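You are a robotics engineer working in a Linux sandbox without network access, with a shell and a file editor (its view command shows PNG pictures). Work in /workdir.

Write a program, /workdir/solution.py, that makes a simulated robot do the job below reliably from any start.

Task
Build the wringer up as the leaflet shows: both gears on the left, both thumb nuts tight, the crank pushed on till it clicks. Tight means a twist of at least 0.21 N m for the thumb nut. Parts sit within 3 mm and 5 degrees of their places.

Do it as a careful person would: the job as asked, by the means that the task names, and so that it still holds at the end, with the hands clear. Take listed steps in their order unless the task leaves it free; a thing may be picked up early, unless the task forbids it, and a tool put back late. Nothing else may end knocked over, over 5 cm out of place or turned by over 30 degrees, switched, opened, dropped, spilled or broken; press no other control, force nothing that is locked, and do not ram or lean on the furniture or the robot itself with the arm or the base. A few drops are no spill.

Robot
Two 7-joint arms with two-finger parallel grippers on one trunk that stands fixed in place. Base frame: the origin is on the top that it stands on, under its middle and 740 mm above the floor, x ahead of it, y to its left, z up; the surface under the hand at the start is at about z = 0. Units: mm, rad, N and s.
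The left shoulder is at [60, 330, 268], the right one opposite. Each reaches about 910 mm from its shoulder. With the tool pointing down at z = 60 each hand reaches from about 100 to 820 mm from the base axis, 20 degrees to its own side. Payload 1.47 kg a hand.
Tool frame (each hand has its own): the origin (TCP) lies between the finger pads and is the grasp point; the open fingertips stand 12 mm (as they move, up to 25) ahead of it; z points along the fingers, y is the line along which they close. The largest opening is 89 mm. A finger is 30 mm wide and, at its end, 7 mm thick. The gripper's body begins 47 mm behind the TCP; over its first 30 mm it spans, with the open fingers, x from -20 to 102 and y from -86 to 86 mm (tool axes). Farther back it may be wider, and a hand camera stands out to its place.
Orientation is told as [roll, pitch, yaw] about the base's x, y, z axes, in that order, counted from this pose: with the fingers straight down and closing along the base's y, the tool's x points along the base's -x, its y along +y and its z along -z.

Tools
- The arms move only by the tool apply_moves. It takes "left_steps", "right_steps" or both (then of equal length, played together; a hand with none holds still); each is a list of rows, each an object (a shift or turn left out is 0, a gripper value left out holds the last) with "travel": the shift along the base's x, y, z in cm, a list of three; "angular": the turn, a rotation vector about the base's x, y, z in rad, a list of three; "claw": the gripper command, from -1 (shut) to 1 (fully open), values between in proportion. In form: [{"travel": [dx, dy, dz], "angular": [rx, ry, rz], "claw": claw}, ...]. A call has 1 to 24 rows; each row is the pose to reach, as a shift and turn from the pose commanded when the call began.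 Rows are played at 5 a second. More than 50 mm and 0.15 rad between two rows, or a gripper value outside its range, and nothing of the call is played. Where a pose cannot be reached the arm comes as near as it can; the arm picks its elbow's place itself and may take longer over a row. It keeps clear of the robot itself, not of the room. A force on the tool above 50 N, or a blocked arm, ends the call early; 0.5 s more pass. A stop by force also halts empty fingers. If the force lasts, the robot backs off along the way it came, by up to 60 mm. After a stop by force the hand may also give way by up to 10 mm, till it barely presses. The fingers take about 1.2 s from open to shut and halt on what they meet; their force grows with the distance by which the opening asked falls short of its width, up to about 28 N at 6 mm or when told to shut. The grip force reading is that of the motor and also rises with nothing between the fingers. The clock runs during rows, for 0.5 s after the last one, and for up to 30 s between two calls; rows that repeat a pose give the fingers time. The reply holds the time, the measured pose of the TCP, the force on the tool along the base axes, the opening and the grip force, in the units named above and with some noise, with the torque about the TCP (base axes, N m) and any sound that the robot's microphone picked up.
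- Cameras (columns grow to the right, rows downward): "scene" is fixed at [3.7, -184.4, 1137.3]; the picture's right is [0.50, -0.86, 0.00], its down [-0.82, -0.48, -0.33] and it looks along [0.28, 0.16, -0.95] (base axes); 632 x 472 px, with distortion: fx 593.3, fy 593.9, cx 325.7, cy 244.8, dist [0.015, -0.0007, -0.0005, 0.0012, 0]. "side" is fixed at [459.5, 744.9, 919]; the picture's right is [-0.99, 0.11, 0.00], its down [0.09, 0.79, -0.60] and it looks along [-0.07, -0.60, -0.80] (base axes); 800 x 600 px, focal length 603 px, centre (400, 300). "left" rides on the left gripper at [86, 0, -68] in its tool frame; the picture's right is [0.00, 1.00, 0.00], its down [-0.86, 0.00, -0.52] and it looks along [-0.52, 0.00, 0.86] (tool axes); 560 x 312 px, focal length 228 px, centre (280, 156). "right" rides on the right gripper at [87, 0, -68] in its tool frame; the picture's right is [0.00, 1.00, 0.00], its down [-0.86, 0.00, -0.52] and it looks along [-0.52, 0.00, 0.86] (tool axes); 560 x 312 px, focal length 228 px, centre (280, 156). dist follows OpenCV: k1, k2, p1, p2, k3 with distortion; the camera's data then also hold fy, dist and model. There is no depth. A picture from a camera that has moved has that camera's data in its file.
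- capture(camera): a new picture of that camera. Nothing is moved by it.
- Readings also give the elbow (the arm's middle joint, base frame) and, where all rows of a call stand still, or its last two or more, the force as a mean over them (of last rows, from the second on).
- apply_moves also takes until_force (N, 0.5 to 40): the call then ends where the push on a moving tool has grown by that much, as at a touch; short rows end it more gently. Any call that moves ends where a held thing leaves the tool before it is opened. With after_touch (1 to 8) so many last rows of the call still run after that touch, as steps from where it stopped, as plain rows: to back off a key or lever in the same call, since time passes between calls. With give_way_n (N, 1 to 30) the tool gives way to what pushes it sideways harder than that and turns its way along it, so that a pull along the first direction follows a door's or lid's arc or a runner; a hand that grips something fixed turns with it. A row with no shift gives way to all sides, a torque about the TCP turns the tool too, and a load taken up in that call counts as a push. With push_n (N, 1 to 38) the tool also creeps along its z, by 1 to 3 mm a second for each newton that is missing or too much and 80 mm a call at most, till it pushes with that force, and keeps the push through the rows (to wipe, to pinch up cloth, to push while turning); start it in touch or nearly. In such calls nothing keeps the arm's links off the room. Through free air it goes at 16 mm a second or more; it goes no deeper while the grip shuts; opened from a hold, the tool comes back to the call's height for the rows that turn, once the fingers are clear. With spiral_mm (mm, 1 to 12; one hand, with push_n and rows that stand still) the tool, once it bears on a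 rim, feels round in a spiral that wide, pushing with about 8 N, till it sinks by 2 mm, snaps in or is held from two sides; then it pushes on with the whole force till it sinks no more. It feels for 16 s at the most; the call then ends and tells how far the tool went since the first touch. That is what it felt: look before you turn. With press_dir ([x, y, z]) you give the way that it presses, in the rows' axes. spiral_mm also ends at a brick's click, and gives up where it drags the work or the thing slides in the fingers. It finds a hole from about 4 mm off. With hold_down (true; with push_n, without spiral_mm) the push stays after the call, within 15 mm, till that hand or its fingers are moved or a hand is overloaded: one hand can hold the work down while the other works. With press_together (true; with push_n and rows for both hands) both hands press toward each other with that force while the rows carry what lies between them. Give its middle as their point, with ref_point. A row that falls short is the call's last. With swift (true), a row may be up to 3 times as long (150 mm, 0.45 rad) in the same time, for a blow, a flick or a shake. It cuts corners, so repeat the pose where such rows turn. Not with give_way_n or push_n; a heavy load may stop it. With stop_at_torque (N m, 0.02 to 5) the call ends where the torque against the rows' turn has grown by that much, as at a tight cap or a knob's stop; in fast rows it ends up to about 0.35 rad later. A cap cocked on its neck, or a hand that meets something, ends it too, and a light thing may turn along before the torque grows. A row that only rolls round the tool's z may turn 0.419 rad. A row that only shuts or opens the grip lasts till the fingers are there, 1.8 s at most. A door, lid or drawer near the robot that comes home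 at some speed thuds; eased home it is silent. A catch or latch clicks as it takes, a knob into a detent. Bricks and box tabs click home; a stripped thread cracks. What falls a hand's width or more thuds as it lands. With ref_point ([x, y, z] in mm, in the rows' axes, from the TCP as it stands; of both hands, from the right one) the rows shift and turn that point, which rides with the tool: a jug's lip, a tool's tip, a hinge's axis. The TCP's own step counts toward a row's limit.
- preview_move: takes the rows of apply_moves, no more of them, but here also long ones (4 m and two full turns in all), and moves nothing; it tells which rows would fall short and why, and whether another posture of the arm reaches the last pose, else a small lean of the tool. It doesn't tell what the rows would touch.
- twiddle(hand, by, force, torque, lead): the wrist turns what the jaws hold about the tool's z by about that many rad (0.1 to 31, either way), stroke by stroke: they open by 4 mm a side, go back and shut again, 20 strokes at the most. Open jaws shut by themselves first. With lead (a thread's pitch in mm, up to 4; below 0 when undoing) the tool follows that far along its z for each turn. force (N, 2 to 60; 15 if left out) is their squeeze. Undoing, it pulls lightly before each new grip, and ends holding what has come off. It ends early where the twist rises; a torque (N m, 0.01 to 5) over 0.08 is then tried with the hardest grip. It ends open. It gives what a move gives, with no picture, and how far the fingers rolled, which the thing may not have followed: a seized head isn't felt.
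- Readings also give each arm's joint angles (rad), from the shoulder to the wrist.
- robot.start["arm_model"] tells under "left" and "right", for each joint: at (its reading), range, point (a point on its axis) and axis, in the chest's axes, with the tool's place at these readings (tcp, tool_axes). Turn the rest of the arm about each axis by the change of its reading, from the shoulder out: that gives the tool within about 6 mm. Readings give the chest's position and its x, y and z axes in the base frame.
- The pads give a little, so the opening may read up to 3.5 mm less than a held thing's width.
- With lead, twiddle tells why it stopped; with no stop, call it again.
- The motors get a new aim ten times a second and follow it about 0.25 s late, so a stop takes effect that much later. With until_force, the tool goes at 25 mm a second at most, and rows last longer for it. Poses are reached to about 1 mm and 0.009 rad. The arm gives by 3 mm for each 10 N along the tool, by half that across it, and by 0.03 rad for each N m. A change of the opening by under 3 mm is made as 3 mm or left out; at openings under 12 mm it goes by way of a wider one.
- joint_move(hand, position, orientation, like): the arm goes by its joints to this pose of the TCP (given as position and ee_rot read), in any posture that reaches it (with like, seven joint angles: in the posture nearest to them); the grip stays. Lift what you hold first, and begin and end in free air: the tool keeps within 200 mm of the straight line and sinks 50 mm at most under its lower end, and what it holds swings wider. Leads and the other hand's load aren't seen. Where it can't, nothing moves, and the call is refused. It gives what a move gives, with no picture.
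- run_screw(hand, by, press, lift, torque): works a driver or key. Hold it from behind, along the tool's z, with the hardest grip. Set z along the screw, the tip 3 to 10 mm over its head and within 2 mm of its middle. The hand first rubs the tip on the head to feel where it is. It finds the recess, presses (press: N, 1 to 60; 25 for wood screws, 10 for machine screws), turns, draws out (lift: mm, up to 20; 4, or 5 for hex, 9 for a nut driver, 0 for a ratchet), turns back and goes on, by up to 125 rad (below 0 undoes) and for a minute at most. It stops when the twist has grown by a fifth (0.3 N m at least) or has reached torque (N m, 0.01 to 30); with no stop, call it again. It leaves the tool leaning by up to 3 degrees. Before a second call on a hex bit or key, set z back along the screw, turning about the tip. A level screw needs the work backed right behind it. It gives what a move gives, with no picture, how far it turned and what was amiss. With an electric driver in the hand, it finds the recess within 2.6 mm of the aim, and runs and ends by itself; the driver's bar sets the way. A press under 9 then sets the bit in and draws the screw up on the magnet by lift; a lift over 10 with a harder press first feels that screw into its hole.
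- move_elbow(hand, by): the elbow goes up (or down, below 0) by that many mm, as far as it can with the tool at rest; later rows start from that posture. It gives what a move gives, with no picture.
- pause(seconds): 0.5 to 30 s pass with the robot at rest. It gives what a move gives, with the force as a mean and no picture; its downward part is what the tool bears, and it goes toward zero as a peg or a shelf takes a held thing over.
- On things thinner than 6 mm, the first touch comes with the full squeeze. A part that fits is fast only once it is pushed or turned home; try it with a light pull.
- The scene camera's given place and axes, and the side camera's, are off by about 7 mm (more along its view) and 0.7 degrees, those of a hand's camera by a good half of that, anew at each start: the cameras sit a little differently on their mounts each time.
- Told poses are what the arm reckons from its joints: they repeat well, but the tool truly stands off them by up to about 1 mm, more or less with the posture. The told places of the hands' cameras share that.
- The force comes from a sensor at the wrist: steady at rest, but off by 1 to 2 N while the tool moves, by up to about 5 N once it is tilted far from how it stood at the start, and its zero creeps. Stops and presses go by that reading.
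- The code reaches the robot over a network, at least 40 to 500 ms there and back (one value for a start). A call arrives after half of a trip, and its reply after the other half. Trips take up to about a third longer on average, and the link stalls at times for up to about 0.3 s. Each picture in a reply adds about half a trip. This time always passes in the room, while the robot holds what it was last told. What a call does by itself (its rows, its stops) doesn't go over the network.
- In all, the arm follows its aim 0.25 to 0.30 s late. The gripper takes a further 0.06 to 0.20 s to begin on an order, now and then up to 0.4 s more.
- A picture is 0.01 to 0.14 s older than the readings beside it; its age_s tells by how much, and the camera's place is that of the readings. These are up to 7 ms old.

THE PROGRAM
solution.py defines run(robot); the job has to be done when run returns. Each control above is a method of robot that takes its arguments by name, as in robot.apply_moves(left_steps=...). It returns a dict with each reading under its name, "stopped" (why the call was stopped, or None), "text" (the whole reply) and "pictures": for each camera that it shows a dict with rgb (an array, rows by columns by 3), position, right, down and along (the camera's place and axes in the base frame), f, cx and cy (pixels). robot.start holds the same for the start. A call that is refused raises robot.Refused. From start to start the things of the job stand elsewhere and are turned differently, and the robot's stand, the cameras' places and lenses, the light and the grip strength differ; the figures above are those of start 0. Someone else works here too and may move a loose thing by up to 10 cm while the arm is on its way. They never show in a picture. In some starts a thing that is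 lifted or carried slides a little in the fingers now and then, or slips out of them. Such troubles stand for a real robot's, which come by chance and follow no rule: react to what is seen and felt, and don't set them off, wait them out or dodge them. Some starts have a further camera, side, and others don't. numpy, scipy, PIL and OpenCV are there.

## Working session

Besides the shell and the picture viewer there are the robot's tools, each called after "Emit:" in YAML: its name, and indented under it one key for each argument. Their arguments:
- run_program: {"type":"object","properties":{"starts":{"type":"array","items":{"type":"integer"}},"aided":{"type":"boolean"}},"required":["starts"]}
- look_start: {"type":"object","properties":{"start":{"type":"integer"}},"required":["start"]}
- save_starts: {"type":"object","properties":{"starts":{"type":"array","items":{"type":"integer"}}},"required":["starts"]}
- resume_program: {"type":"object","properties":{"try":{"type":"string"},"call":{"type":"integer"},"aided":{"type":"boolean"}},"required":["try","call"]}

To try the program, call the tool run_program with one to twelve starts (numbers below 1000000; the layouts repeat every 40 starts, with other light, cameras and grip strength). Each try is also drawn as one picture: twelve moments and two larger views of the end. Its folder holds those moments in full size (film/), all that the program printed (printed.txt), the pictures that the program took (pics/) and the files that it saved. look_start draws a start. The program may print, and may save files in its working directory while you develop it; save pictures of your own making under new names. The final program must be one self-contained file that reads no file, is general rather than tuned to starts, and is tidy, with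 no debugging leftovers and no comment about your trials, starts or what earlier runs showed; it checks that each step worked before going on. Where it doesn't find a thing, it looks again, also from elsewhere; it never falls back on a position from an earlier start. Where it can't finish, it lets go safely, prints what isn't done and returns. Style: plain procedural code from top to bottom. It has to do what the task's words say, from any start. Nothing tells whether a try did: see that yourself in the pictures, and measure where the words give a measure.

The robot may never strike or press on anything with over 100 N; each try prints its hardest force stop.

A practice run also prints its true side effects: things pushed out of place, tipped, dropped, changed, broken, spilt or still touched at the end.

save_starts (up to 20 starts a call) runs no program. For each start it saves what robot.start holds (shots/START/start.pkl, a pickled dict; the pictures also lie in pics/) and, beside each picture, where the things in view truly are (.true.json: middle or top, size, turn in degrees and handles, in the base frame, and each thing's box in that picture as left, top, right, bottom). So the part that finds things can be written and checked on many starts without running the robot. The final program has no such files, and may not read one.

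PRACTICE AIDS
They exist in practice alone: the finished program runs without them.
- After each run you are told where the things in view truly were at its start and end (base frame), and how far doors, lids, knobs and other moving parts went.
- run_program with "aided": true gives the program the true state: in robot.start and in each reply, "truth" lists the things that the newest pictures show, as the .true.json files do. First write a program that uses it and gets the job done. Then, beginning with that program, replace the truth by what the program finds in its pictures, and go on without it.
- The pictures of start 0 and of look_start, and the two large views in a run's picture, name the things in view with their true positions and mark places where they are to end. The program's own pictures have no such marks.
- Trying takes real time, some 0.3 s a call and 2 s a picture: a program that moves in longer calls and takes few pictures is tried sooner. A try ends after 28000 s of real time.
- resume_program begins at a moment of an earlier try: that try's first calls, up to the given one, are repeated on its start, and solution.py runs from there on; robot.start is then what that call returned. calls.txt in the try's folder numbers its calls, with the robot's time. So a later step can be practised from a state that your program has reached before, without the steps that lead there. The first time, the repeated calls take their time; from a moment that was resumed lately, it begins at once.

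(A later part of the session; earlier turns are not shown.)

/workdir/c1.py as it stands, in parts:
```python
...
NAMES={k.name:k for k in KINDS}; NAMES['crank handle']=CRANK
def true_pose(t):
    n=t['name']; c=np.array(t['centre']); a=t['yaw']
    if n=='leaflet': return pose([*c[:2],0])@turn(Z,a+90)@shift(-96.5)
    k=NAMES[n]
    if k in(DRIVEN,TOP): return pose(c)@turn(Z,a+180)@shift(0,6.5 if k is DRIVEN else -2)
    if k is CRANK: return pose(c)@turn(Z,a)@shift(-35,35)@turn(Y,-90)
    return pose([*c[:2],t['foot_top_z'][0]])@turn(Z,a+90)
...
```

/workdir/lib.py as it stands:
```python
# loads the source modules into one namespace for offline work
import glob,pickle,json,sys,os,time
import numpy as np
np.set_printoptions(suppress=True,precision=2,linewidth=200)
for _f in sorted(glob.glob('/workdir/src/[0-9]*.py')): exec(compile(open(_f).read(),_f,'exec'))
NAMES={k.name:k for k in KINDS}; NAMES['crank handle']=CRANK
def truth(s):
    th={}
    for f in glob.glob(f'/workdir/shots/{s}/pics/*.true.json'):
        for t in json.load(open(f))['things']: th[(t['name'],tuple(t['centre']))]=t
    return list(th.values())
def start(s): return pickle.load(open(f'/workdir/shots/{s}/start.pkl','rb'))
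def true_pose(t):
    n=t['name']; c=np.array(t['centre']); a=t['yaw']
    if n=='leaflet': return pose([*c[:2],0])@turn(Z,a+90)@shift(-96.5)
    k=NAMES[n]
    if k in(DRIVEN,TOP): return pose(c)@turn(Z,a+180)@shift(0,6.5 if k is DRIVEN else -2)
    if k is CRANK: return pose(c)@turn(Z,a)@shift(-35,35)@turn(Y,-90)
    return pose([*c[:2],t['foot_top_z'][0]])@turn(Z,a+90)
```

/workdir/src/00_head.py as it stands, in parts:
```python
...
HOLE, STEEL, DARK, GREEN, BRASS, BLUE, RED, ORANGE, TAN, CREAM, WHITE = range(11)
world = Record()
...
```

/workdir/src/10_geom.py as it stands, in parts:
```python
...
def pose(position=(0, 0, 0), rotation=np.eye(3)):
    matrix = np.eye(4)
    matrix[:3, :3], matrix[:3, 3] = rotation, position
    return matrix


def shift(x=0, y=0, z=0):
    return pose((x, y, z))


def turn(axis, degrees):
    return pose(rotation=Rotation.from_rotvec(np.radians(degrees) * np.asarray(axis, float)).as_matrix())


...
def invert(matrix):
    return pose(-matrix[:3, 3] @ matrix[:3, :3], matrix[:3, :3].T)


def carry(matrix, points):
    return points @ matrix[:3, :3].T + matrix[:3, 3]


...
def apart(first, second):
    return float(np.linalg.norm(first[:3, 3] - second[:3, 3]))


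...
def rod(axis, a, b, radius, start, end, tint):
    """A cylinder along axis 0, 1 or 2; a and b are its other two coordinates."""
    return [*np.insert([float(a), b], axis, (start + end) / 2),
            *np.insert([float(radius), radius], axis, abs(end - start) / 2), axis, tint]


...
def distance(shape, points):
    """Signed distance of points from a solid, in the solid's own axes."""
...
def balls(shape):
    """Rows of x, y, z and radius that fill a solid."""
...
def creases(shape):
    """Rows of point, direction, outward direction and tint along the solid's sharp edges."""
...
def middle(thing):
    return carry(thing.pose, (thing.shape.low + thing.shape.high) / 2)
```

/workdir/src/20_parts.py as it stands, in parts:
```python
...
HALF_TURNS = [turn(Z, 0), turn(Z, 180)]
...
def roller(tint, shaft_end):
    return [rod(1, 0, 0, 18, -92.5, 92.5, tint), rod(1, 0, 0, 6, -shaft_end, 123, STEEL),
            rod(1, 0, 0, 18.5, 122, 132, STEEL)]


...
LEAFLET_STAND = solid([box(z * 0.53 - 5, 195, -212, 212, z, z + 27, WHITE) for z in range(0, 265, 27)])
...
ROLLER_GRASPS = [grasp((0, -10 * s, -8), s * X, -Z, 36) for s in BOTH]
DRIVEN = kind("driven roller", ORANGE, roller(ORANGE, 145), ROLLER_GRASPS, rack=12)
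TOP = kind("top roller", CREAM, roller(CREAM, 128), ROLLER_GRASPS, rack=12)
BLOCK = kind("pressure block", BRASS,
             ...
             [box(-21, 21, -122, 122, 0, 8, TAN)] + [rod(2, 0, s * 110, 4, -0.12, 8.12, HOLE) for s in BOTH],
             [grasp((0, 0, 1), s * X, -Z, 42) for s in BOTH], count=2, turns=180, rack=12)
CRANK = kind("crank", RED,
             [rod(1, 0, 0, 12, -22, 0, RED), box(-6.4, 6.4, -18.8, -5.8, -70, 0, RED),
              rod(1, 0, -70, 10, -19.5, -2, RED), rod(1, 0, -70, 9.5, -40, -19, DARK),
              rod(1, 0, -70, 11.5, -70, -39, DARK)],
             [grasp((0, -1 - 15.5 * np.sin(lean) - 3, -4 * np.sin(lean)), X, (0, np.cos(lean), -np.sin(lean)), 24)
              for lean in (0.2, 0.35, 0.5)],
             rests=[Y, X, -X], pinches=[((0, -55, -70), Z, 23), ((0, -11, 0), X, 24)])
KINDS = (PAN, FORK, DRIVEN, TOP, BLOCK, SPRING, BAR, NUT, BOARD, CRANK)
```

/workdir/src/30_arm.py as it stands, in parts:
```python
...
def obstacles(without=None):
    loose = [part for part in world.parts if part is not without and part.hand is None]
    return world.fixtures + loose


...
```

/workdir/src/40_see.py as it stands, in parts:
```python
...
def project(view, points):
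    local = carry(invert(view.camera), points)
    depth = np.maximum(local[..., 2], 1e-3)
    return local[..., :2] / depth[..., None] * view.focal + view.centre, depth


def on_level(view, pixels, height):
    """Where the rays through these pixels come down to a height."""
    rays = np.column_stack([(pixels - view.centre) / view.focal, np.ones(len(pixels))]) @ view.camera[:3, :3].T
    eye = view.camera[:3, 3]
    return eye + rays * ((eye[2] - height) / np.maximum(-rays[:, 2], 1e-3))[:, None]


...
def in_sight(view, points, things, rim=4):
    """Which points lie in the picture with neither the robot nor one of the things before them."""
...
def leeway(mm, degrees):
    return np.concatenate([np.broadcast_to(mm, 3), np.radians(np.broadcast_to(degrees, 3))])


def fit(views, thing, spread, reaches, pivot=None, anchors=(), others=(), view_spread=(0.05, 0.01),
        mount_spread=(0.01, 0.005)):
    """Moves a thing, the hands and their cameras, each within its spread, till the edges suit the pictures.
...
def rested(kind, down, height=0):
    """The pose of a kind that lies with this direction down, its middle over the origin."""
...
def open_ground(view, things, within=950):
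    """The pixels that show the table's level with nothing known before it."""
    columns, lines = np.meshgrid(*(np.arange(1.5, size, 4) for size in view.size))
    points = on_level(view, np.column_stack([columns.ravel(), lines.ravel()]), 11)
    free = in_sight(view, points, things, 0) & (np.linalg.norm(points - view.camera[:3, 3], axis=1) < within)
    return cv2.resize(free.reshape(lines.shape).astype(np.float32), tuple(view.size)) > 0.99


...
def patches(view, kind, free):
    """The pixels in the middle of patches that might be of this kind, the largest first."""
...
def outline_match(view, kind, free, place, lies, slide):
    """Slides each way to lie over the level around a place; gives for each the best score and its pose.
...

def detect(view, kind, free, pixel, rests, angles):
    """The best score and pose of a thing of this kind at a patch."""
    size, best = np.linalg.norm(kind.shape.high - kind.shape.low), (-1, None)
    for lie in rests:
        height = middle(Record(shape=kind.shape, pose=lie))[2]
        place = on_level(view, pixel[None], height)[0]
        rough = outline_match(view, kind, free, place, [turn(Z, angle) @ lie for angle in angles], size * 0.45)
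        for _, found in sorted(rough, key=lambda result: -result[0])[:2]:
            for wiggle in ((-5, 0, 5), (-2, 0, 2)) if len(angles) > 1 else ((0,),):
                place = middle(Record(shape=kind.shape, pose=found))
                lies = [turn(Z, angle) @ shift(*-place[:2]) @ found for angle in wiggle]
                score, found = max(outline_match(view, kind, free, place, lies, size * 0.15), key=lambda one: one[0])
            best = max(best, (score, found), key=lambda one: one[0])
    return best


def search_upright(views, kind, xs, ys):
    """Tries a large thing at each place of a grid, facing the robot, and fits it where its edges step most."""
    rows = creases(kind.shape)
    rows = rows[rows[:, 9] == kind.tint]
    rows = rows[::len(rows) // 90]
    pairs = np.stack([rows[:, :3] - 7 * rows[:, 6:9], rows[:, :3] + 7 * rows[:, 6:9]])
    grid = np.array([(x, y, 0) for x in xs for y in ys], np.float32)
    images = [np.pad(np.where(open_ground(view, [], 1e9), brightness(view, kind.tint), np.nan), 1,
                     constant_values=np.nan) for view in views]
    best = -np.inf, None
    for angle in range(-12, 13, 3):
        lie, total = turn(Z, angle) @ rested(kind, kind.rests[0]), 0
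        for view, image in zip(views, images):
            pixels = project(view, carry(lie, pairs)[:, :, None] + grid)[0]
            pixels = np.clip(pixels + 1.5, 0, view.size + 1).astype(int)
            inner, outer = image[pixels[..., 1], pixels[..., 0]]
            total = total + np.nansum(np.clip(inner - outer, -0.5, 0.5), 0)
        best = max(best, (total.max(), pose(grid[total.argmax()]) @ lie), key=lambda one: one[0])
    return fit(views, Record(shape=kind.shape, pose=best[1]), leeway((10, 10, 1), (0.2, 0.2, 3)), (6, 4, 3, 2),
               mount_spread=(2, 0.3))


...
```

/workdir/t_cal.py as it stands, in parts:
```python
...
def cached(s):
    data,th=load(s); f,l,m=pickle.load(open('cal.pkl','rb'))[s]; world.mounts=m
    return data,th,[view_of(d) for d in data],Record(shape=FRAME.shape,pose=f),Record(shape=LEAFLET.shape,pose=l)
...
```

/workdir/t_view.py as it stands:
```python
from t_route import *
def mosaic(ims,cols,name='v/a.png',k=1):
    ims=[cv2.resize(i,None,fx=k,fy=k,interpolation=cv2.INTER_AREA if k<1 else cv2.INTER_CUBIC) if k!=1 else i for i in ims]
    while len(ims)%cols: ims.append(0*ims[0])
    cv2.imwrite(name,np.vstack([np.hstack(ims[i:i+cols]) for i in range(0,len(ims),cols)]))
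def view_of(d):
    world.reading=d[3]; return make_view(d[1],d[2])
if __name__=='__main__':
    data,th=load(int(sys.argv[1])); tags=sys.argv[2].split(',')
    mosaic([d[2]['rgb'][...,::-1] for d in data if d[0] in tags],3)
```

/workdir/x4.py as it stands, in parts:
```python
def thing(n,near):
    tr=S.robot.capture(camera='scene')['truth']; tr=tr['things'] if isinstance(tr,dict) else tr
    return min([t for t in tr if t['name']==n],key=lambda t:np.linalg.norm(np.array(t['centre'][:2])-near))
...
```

```bash
cd /workdir; python3 - <<'E'
s=open('src/20_parts.py').read()
s=s.replace('''    return [rod(1, 0, 0, 18, -92.5, 92.5, tint), rod(1, 0, 0, 6, -shaft_end, 123, STEEL),
            rod(1, 0, 0, 18.5, 122, 132, STEEL)]''','''    return [rod(1, 0, 0, 18, -95, 95, tint), rod(1, 0, 0, 6, -shaft_end, 125, STEEL),
            rod(1, 0, 0, 18.5, 124, 134, STEEL)]''').replace("roller(ORANGE, 145)","roller(ORANGE, 143)").replace("roller(CREAM, 128)","roller(CREAM, 126)")
s=s.replace('''count=2, turns=180, rack=12)
CRANK''','''count=2, rests=[-Z, (1, 0, -1.8), (-1, 0, -1.8)],
             turns=180, rack=12)
CRANK''')
s=s.replace("rests=[Y, X, -X], pinches","rests=[X, -X, Y], pinches")
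open('src/20_parts.py','w').write(s)
for f in('lib.py','c1.py'):
    s=open(f).read().replace("6.5 if k is DRIVEN else -2","4.5 if k is DRIVEN else -4"); open(f,'w').write(s)
E
cat > src/45_map.py <<'E'


# ---------------------------------------------------------------- the map of the table

def new_part(kind, place=None):
    return Record(kind=kind, shape=kind.shape, pose=place, hand=None, sure=False, seat=None, support=0)


def tall_things(without=None):
    return [thing for thing in obstacles(without) if thing.shape.high[2] > 45]


def showing(views, thing, most=4):
    """The nearest views in which a good part of the thing is in sight."""
    points = carry(thing.pose, creases(thing.shape)[::12, :3])
    shares = [in_sight(view, points, tall_things(thing)).mean() for view in views]
    ranges = [apart(view.camera, thing.pose) / max(share, 0.01) for view, share in zip(views, shares)]
    return [views[index] for index in np.argsort(ranges)[:most] if shares[index] > 0.45]


def examine(views, part, reaches=(5, 3, 2), slide=6):
    """Fits a lying part to the views that show it; tells whether there were any."""
    views = showing(views, part)
    if views:
        loose = part.kind.rack > 0
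        upright = pose(middle(part), turn(Z, heading_of(part.pose)) [:3, :3])
        spread = leeway((slide, slide, 2 if loose else 0.4), (0.7, 4, 4) if loose else (0.5, 0.5, 10))
        result = fit(views, part, spread, reaches, upright, others=tall_things(part), view_spread=(0.6, 0.08))
        part.pose, part.support = result.pose, result.support
    return bool(views)


def heading_of(matrix):
    return np.degrees(np.arctan2(-matrix[0, 1], matrix[1, 1]))


def overlap(first, second):
    rows = balls(first.shape)
    return distance(second.shape, carry(invert(second.pose) @ first.pose, rows[:, :3])).min() < 0


def identify(views, view, free, pixel, kinds):
    """The part, of one of these kinds and lying in any way, that suits a patch best; or None."""
    guesses = []
    for kind in kinds:
        for down, height in itertools.product(kind.rests, {kind.rack, 0}):
            upright = down @ Z < -0.99
            angles = np.arange(0, max(kind.turns, 1) if upright else 360, 10)
            score, place = detect(view, kind, free, pixel, rested(kind, down, height), angles)
            guesses.append((score + 0.1 * (down is kind.rests[0]), new_part(kind, place)))
            if kind in (DRIVEN, TOP):
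                guesses.append((score, new_part(kind, place @ HALF_TURNS[1])))
    guesses = [part for score, part in sorted(guesses, key=lambda guess: -guess[0])[:4] if score > 0.3]
    return max((part for part in guesses if examine(views, part)), key=lambda part: part.support, default=None)


def find_missing(views):
    """Gives the parts whose place isn't known the sightings that suit them, the surest first."""
    for least in (0.85, 0.65):
        for tint in (TAN, RED, ORANGE, CREAM, WHITE, BRASS, BLUE):
            kinds = [kind for kind in KINDS if kind.tint == tint]
            for view in views:
                missing = [part for part in world.parts if part.kind.tint == tint and not part.sure]
                if not missing:
                    break
                free = open_ground(view, obstacles())
                for pixel in patches(view, missing[0].kind, free):
                    found = identify(views, view, free, pixel, kinds)
                    print(tint, pixel, found and (found.kind.name, middle(found), found.support))
E
cat > t_map.py <<'E'
from t_cal import *
import lib
for s in map(int,sys.argv[1:]):
    data,th,V,fr,L=cached(s); world.fixtures+=[fr,Record(shape=LEAFLET_STAND,pose=pose(L.pose[:3,3]*[1,1,0])@turn(Z,heading_of(L.pose)))]
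    VV=[v for v,d in zip(V,data) if d[0] in('frame','survey')]
    for t in th:
        if t['name']=='leaflet': continue
        k=NAMES[t['name']]; T=new_part(k,true_pose(t)); vs=showing(VV,T,9); out=[]
        t0=time.time(); examine(VV,T); sup=T.support; dt=time.time()-t0
        for v in vs[:4]:
            free=open_ground(v,world.fixtures); px=project(v,middle(T))[0]; P=patches(v,k,free); d=min([np.linalg.norm(p-px) for p in P]+[999]); 
            if d>25: out.append(f'nopatch({len(P)})'); continue
            p=min(P,key=lambda p:np.linalg.norm(p-px)); f=identify(VV,v,free,p,[q for q in KINDS if q.tint==k.tint])
            out.append('none' if f is None else f'{"" if f.kind is k else f.kind.name}{f.support:.2f}/{np.linalg.norm(middle(f)-middle(T)):.0f}/{np.degrees(np.arccos(min(1,f.pose[2,2]))):.0f}'+(f'/{heading_of(f.pose):.0f}' if 'roller' in k.name else ''))
        print(s,k.name,len(vs),f'{sup:.2f}',(middle(T)-middle(new_part(k,true_pose(t)))).round(1),out,round(dt,2),round(time.time()-t0,1))
E
python3 - <<'E'
s=open('/workdir/src/40_see.py').read()
old=s[s.index('def detect('):s.index('def search_upright')]
new='''def detect(view, kind, free, pixel, lie, angles):
    """The best score and pose of a thing of this kind that lies so at a patch."""
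    size = np.linalg.norm(kind.shape.high - kind.shape.low)
    found = pose(on_level(view, pixel[None], middle(Record(shape=kind.shape, pose=lie))[2])[0] * [1, 1, 0]) @ lie
    for turns, slide in ((angles, 0.45), ((-6, -3, 0, 3, 6)[:len(angles)], 0.15)):
        place = middle(Record(shape=kind.shape, pose=found))
        lies = [turn(Z, angle) @ shift(*-place[:2]) @ found for angle in turns]
        score, found = max(outline_match(view, kind, free, place, lies, size * slide), key=lambda one: one[0])
    return score, found


'''
open('/workdir/src/40_see.py','w').write(s.replace(old,new))
E
python3 t_map.py 3 10 > o1.txt & python3 t_map.py 27 12 > o2.txt; wait; cat o1.txt o2.txt
```

```text
3 drip pan 9 0.77 [ 0.6 -2.5 -0.1] ['nopatch(8)', '0.76/0/0', '0.76/1/0', 'nopatch(11)'] 0.08 1.0
3 bearing fork 8 0.59 [0.5 0.3 0.1] ['0.60/0/0', '0.58/0/0', '0.59/0/0', '0.60/0/0'] 0.13 2.0
3 bearing fork 9 0.76 [-1.  -1.  -0.1] ['0.75/0/1', '0.75/0/1', 'pressure block0.61/14/0', '0.67/19/90'] 0.12 2.1
3 driven roller 7 0.93 [-1.7 -1.5  0.2] ['0.94/3/1/-0', '0.93/10/0/180', '0.93/3/5/-0', '0.93/0/0/-0'] 0.09 1.5
3 top roller 6 0.88 [-1.4 -0.5  0.3] ['nopatch(7)', 'nopatch(10)', 'nopatch(10)', 'nopatch(12)'] 0.1 0.4
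3 pressure block 9 0.68 [-1.4 -0.6 -0. ] ['0.65/0/0', 'nopatch(2)', 'nopatch(3)', 'none'] 0.06 0.9
3 pressure block 9 0.76 [-0.1 -0.1  0.1] ['0.74/0/0', 'thumb nut0.66/4/0', '0.73/0/0', '0.74/0/0'] 0.04 1.7
3 pressure spring 9 0.66 [-2.   0.6  0.2] ['0.65/0/0', '0.65/0/0', '0.65/0/0', 'none'] 0.12 0.8
3 pressure spring 9 0.73 [-2.1 -0.1 -0.1] ['0.78/0/0', '0.79/0/0', '0.73/0/0', '0.76/0/0'] 0.05 0.8
3 top bar 9 0.79 [-1.2  1.3  0.7] ['nopatch(2)', '0.80/0/2', '0.79/0/2', '0.80/0/2'] 0.08 1.8
3 feed board 9 0.95 [-1.7 -0.8  1. ] ['0.99/93/3', '0.95/0/8', '0.95/0/8', '0.95/0/8'] 0.1 2.4
3 feed board 9 0.99 [-1.2  0.3 -0.4] ['0.99/0/3', '0.99/0/3', '0.99/0/3', '0.99/0/3'] 0.05 2.1
3 thumb nut 8 0.49 [-2.2  1.6 -0. ] ['none', 'pressure block0.61/62/0', 'bearing fork0.67/49/90', '0.50/0/0'] 0.02 1.3
3 thumb nut 7 0.66 [-1.3 -0.7 -0. ] ['0.64/0/0', 'none', '0.64/0/0', '0.64/0/0'] 0.03 1.6
3 crank 5 0.63 [-0.8 -0.5 -0.1] ['none', 'none', '0.49/47/90', '0.63/0/90'] 0.1 1.8
10 drip pan 9 0.80 [ 0.6  0.3 -0.1] ['0.81/0/0', 'nopatch(6)', 'nopatch(12)', 'nopatch(11)'] 0.32 0.9
10 bearing fork 9 0.49 [-0.4  0.1 -0.1] ['pressure block0.49/8/90', 'pressure block0.50/8/90', 'none', '0.45/5/180'] 0.13 1.9
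10 bearing fork 9 0.74 [ 0.   0.7 -0.2] ['pressure block0.49/9/90', '0.74/0/1', '0.74/0/1', 'pressure block0.46/13/90'] 0.1 2.2
10 driven roller 8 0.95 [-0.6  0.3 -1.4] ['0.97/1/0/-0', '0.97/2/3/-0', '0.96/2/1/-0', '0.95/0/0/-0'] 0.08 1.7
10 top roller 6 0.68 [-0.6  1.1 -1.1] ['nopatch(10)', 'nopatch(10)', 'nopatch(11)', '0.69/0/0/0'] 0.1 0.8
10 pressure block 9 0.90 [-0.3 -0.8 -0.1] ['0.86/0/0', '0.90/0/0', '0.90/0/0', '0.89/0/0'] 0.03 2.1
10 pressure block 7 0.58 [ 0.2 -0.3 -0.1] ['nopatch(5)', 'none', 'none', 'thumb nut0.59/5/0'] 0.13 1.1
10 pressure spring 6 0.72 [ 0.4 -0.6 -0. ] ['none', 'none', '0.71/3/0', 'none'] 0.07 0.4
10 pressure spring 7 0.49 [-0.6  1.3  0. ] ['none', '0.46/1/90', 'nopatch(1)', 'nopatch(0)'] 0.08 0.5
10 top bar 9 0.76 [ 0.4 -1.2 -1.8] ['0.76/0/0', '0.76/0/0', 'nopatch(1)', '0.76/3/0'] 0.08 1.8
10 feed board 9 0.97 [-0.4  0.5 -0.4] ['0.96/0/8', '0.96/0/8', '0.97/0/8', '0.96/0/8'] 0.13 2.0
10 feed board 9 0.95 [ 0.4  0.1 -0.4] ['0.96/83/8', '0.97/83/8', '0.96/83/9', '0.96/83/8'] 0.07 1.9
10 thumb nut 9 0.91 [ 0.3  0.3 -0.1] ['0.91/0/0', '0.91/0/0', '0.91/0/0', '0.91/0/0'] 0.02 1.4
10 thumb nut 8 0.66 [ 0.5  0.3 -0. ] ['nopatch(7)', '0.71/1/0', '0.59/0/0', '0.70/1/0'] 0.02 1.2
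10 crank 9 0.82 [-0.2  0.  -0.2] ['none', '0.81/0/90', '0.70/45/90', '0.82/0/90'] 0.09 1.5
27 drip pan 9 0.84 [-0.4  0.3  0.3] ['nopatch(12)', '0.85/0/0', 'nopatch(11)', '0.85/0/0'] 0.07 1.2
27 bearing fork 9 0.78 [-0.4  1.4 -0.1] ['0.78/0/0', '0.78/0/0', '0.78/0/0', '0.78/0/0'] 0.12 2.4
27 bearing fork 5 0.80 [ 0.   0.9 -0. ] ['0.79/0/0', 'pressure block0.65/18/90', 'thumb nut0.60/18/0', 'thumb nut0.57/13/90'] 0.09 1.6
27 driven roller 5 0.93 [-0.7  0.4 -0.1] ['0.94/9/0/180', '0.94/9/0/180', '0.94/9/0/180', '0.94/9/0/180'] 0.09 1.6
27 top roller 4 0.81 [-0.5  1.2  0.1] ['nopatch(12)', '0.83/9/1/-180', 'nopatch(9)', 'nopatch(9)'] 0.1 0.9
27 pressure block 9 0.71 [-1.7 -0.   0. ] ['0.70/0/0', 'none', '0.70/0/0', 'thumb nut0.65/4/0'] 0.1 1.6
27 pressure block 6 0.65 [-0.8  0.7  0. ] ['thumb nut0.70/4/0', 'none', 'thumb nut0.74/4/0', 'thumb nut0.72/4/0'] 0.03 1.3
27 pressure spring 9 0.80 [-1.2  0.3  0.1] ['0.81/0/0', '0.81/0/0', '0.81/0/0', '0.81/0/0'] 0.08 0.8
27 pressure spring 9 0.73 [-2.2 -0.9 -0. ] ['0.74/1/90', '0.74/1/90', '0.77/1/90', '0.70/0/0'] 0.06 0.8
27 top bar 9 0.99 [-0.4 -1.2 -2.2] ['0.99/0/1', '0.99/0/0', '0.99/0/1', '0.99/0/0'] 0.14 2.1
27 feed board 9 0.68 [ 1.6 -3.2  0.8] ['0.96/112/5', '0.96/10/29', '0.96/112/5', '0.96/9/30'] 0.1 2.4
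27 feed board 9 0.96 [-0.3  0.2  0.5] ['0.96/0/5', '0.96/0/5', '0.96/0/5', '0.96/0/5'] 0.06 2.4
27 thumb nut 9 0.92 [-1.   0.4 -0.2] ['0.96/0/0', '0.96/0/0', '0.97/0/0', '0.96/0/0'] 0.03 1.6
27 thumb nut 6 0.73 [-0.3  1.3  0. ] ['0.73/0/0', '0.73/0/0', 'none', '0.60/67/0'] 0.03 1.4
27 crank 5 0.83 [ 0.2 -0.6  0. ] ['0.83/0/90', '0.83/0/90', '0.74/45/90', 'none'] 0.09 1.7
12 drip pan 9 0.85 [ 0.3 -0.3 -0.2] ['nopatch(11)', 'nopatch(11)', 'nopatch(8)', 'nopatch(12)'] 0.47 0.9
12 bearing fork 9 0.78 [-0.1  1.3 -0.2] ['0.78/0/0', 'pressure block0.62/8/90', '0.78/0/0', '0.78/0/0'] 0.14 1.9
12 bearing fork 9 0.76 [-0.2  0.4 -0.3] ['pressure block0.46/14/0', 'thumb nut0.54/18/0', '0.77/0/0', '0.77/0/0'] 0.11 2.2
12 driven roller 5 0.96 [-0.6 -0.4 -0.6] ['0.97/0/0/-0', '0.96/0/0/-0', '0.96/0/0/-0', '0.96/0/0/-0'] 0.09 1.5
12 top roller 6 0.95 [-0.8  0.8 -0.2] ['nopatch(10)', 'nopatch(12)', 'nopatch(12)', 'nopatch(10)'] 0.12 0.4
12 pressure block 9 0.84 [-0.2 -0.1 -0. ] ['0.85/0/0', '0.85/0/0', '0.85/0/0', '0.85/0/0'] 0.07 1.5
12 pressure block 9 0.72 [-0.7 -0.8 -0.1] ['0.65/0/0', 'thumb nut0.66/4/0', 'thumb nut0.65/4/0', 'thumb nut0.61/4/0'] 0.03 1.7
12 pressure spring 8 0.79 [ 0.  -0.5  0.1] ['0.72/0/0', 'none', '0.74/0/0', '0.73/0/0'] 0.1 0.7
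12 pressure spring 8 0.80 [ 0.5  0.2 -0. ] ['0.77/0/0', 'none', '0.79/0/0', '0.79/0/0'] 0.05 0.5
12 top bar 9 0.99 [ 0.2 -0.3 -1.7] ['0.99/0/1', '0.99/0/1', '0.99/0/1', '0.99/0/1'] 0.07 2.0
12 feed board 9 0.97 [-1.4  0.6  0.3] ['0.97/73/3', '0.97/73/3', '0.97/0/9', '0.96/2/9'] 0.1 2.2
12 feed board 9 0.97 [-0.6  0.8 -0.3] ['0.97/0/3', '0.97/0/3', '0.96/73/9', '0.96/73/9'] 0.06 1.9
12 thumb nut 6 0.84 [ 0.   0.2 -0.1] ['0.81/0/0', '0.81/0/0', '0.81/0/0', 'none'] 0.04 1.0
12 thumb nut 9 0.97 [-1.3  0.5 -0.1] ['0.95/0/0', '0.96/0/0', '0.95/0/0', '0.95/0/0'] 0.05 1.6
12 crank 8 0.87 [ 0.2  0.3 -0.1] ['0.87/0/90', '0.81/46/90', '0.88/0/90', '0.87/0/90'] 0.07 1.3
```

```bash
cd /workdir; cat > t_ortho.py <<'E'
from t_cal import *
def stand(L): return Record(shape=LEAFLET_STAND,pose=pose(L.pose[:3,3]*[1,1,0])@turn(Z,heading_of(L.pose)))
if __name__=='__main__':
  ims=[]
  for s in (3,10,27,12):
    data,th,V,fr,L=cached(s); world.fixtures+=[fr,stand(L)]
    VV=[v for v,d in zip(V,data) if d[0] in('frame','survey')]; y0=fr.pose[1,3]
    g=np.stack([*np.meshgrid(np.arange(700,-40,-1.6),np.arange(y0+660,y0-660,-1.6),indexing='ij'),np.full((463,825),15.)],2); S=0;W=1e-9
    for v in VV:
        px,dep=project(v,g); px=px.astype(np.float32); w=cv2.remap(open_ground(v,world.fixtures).astype(np.float32),px,None,1)*(300/dep.clip(100))**2*(dep>50)
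        S=S+cv2.remap(cv2.cvtColor(v.hsv,cv2.COLOR_HSV2RGB),px,None,1)*w[...,None]; W=W+w[...,None]
    ims.append((S/W*150).clip(0,255).astype(np.uint8)[...,::-1])
  mosaic(ims,2)
E
python3 t_ortho.py
```

```text
(no output)
```

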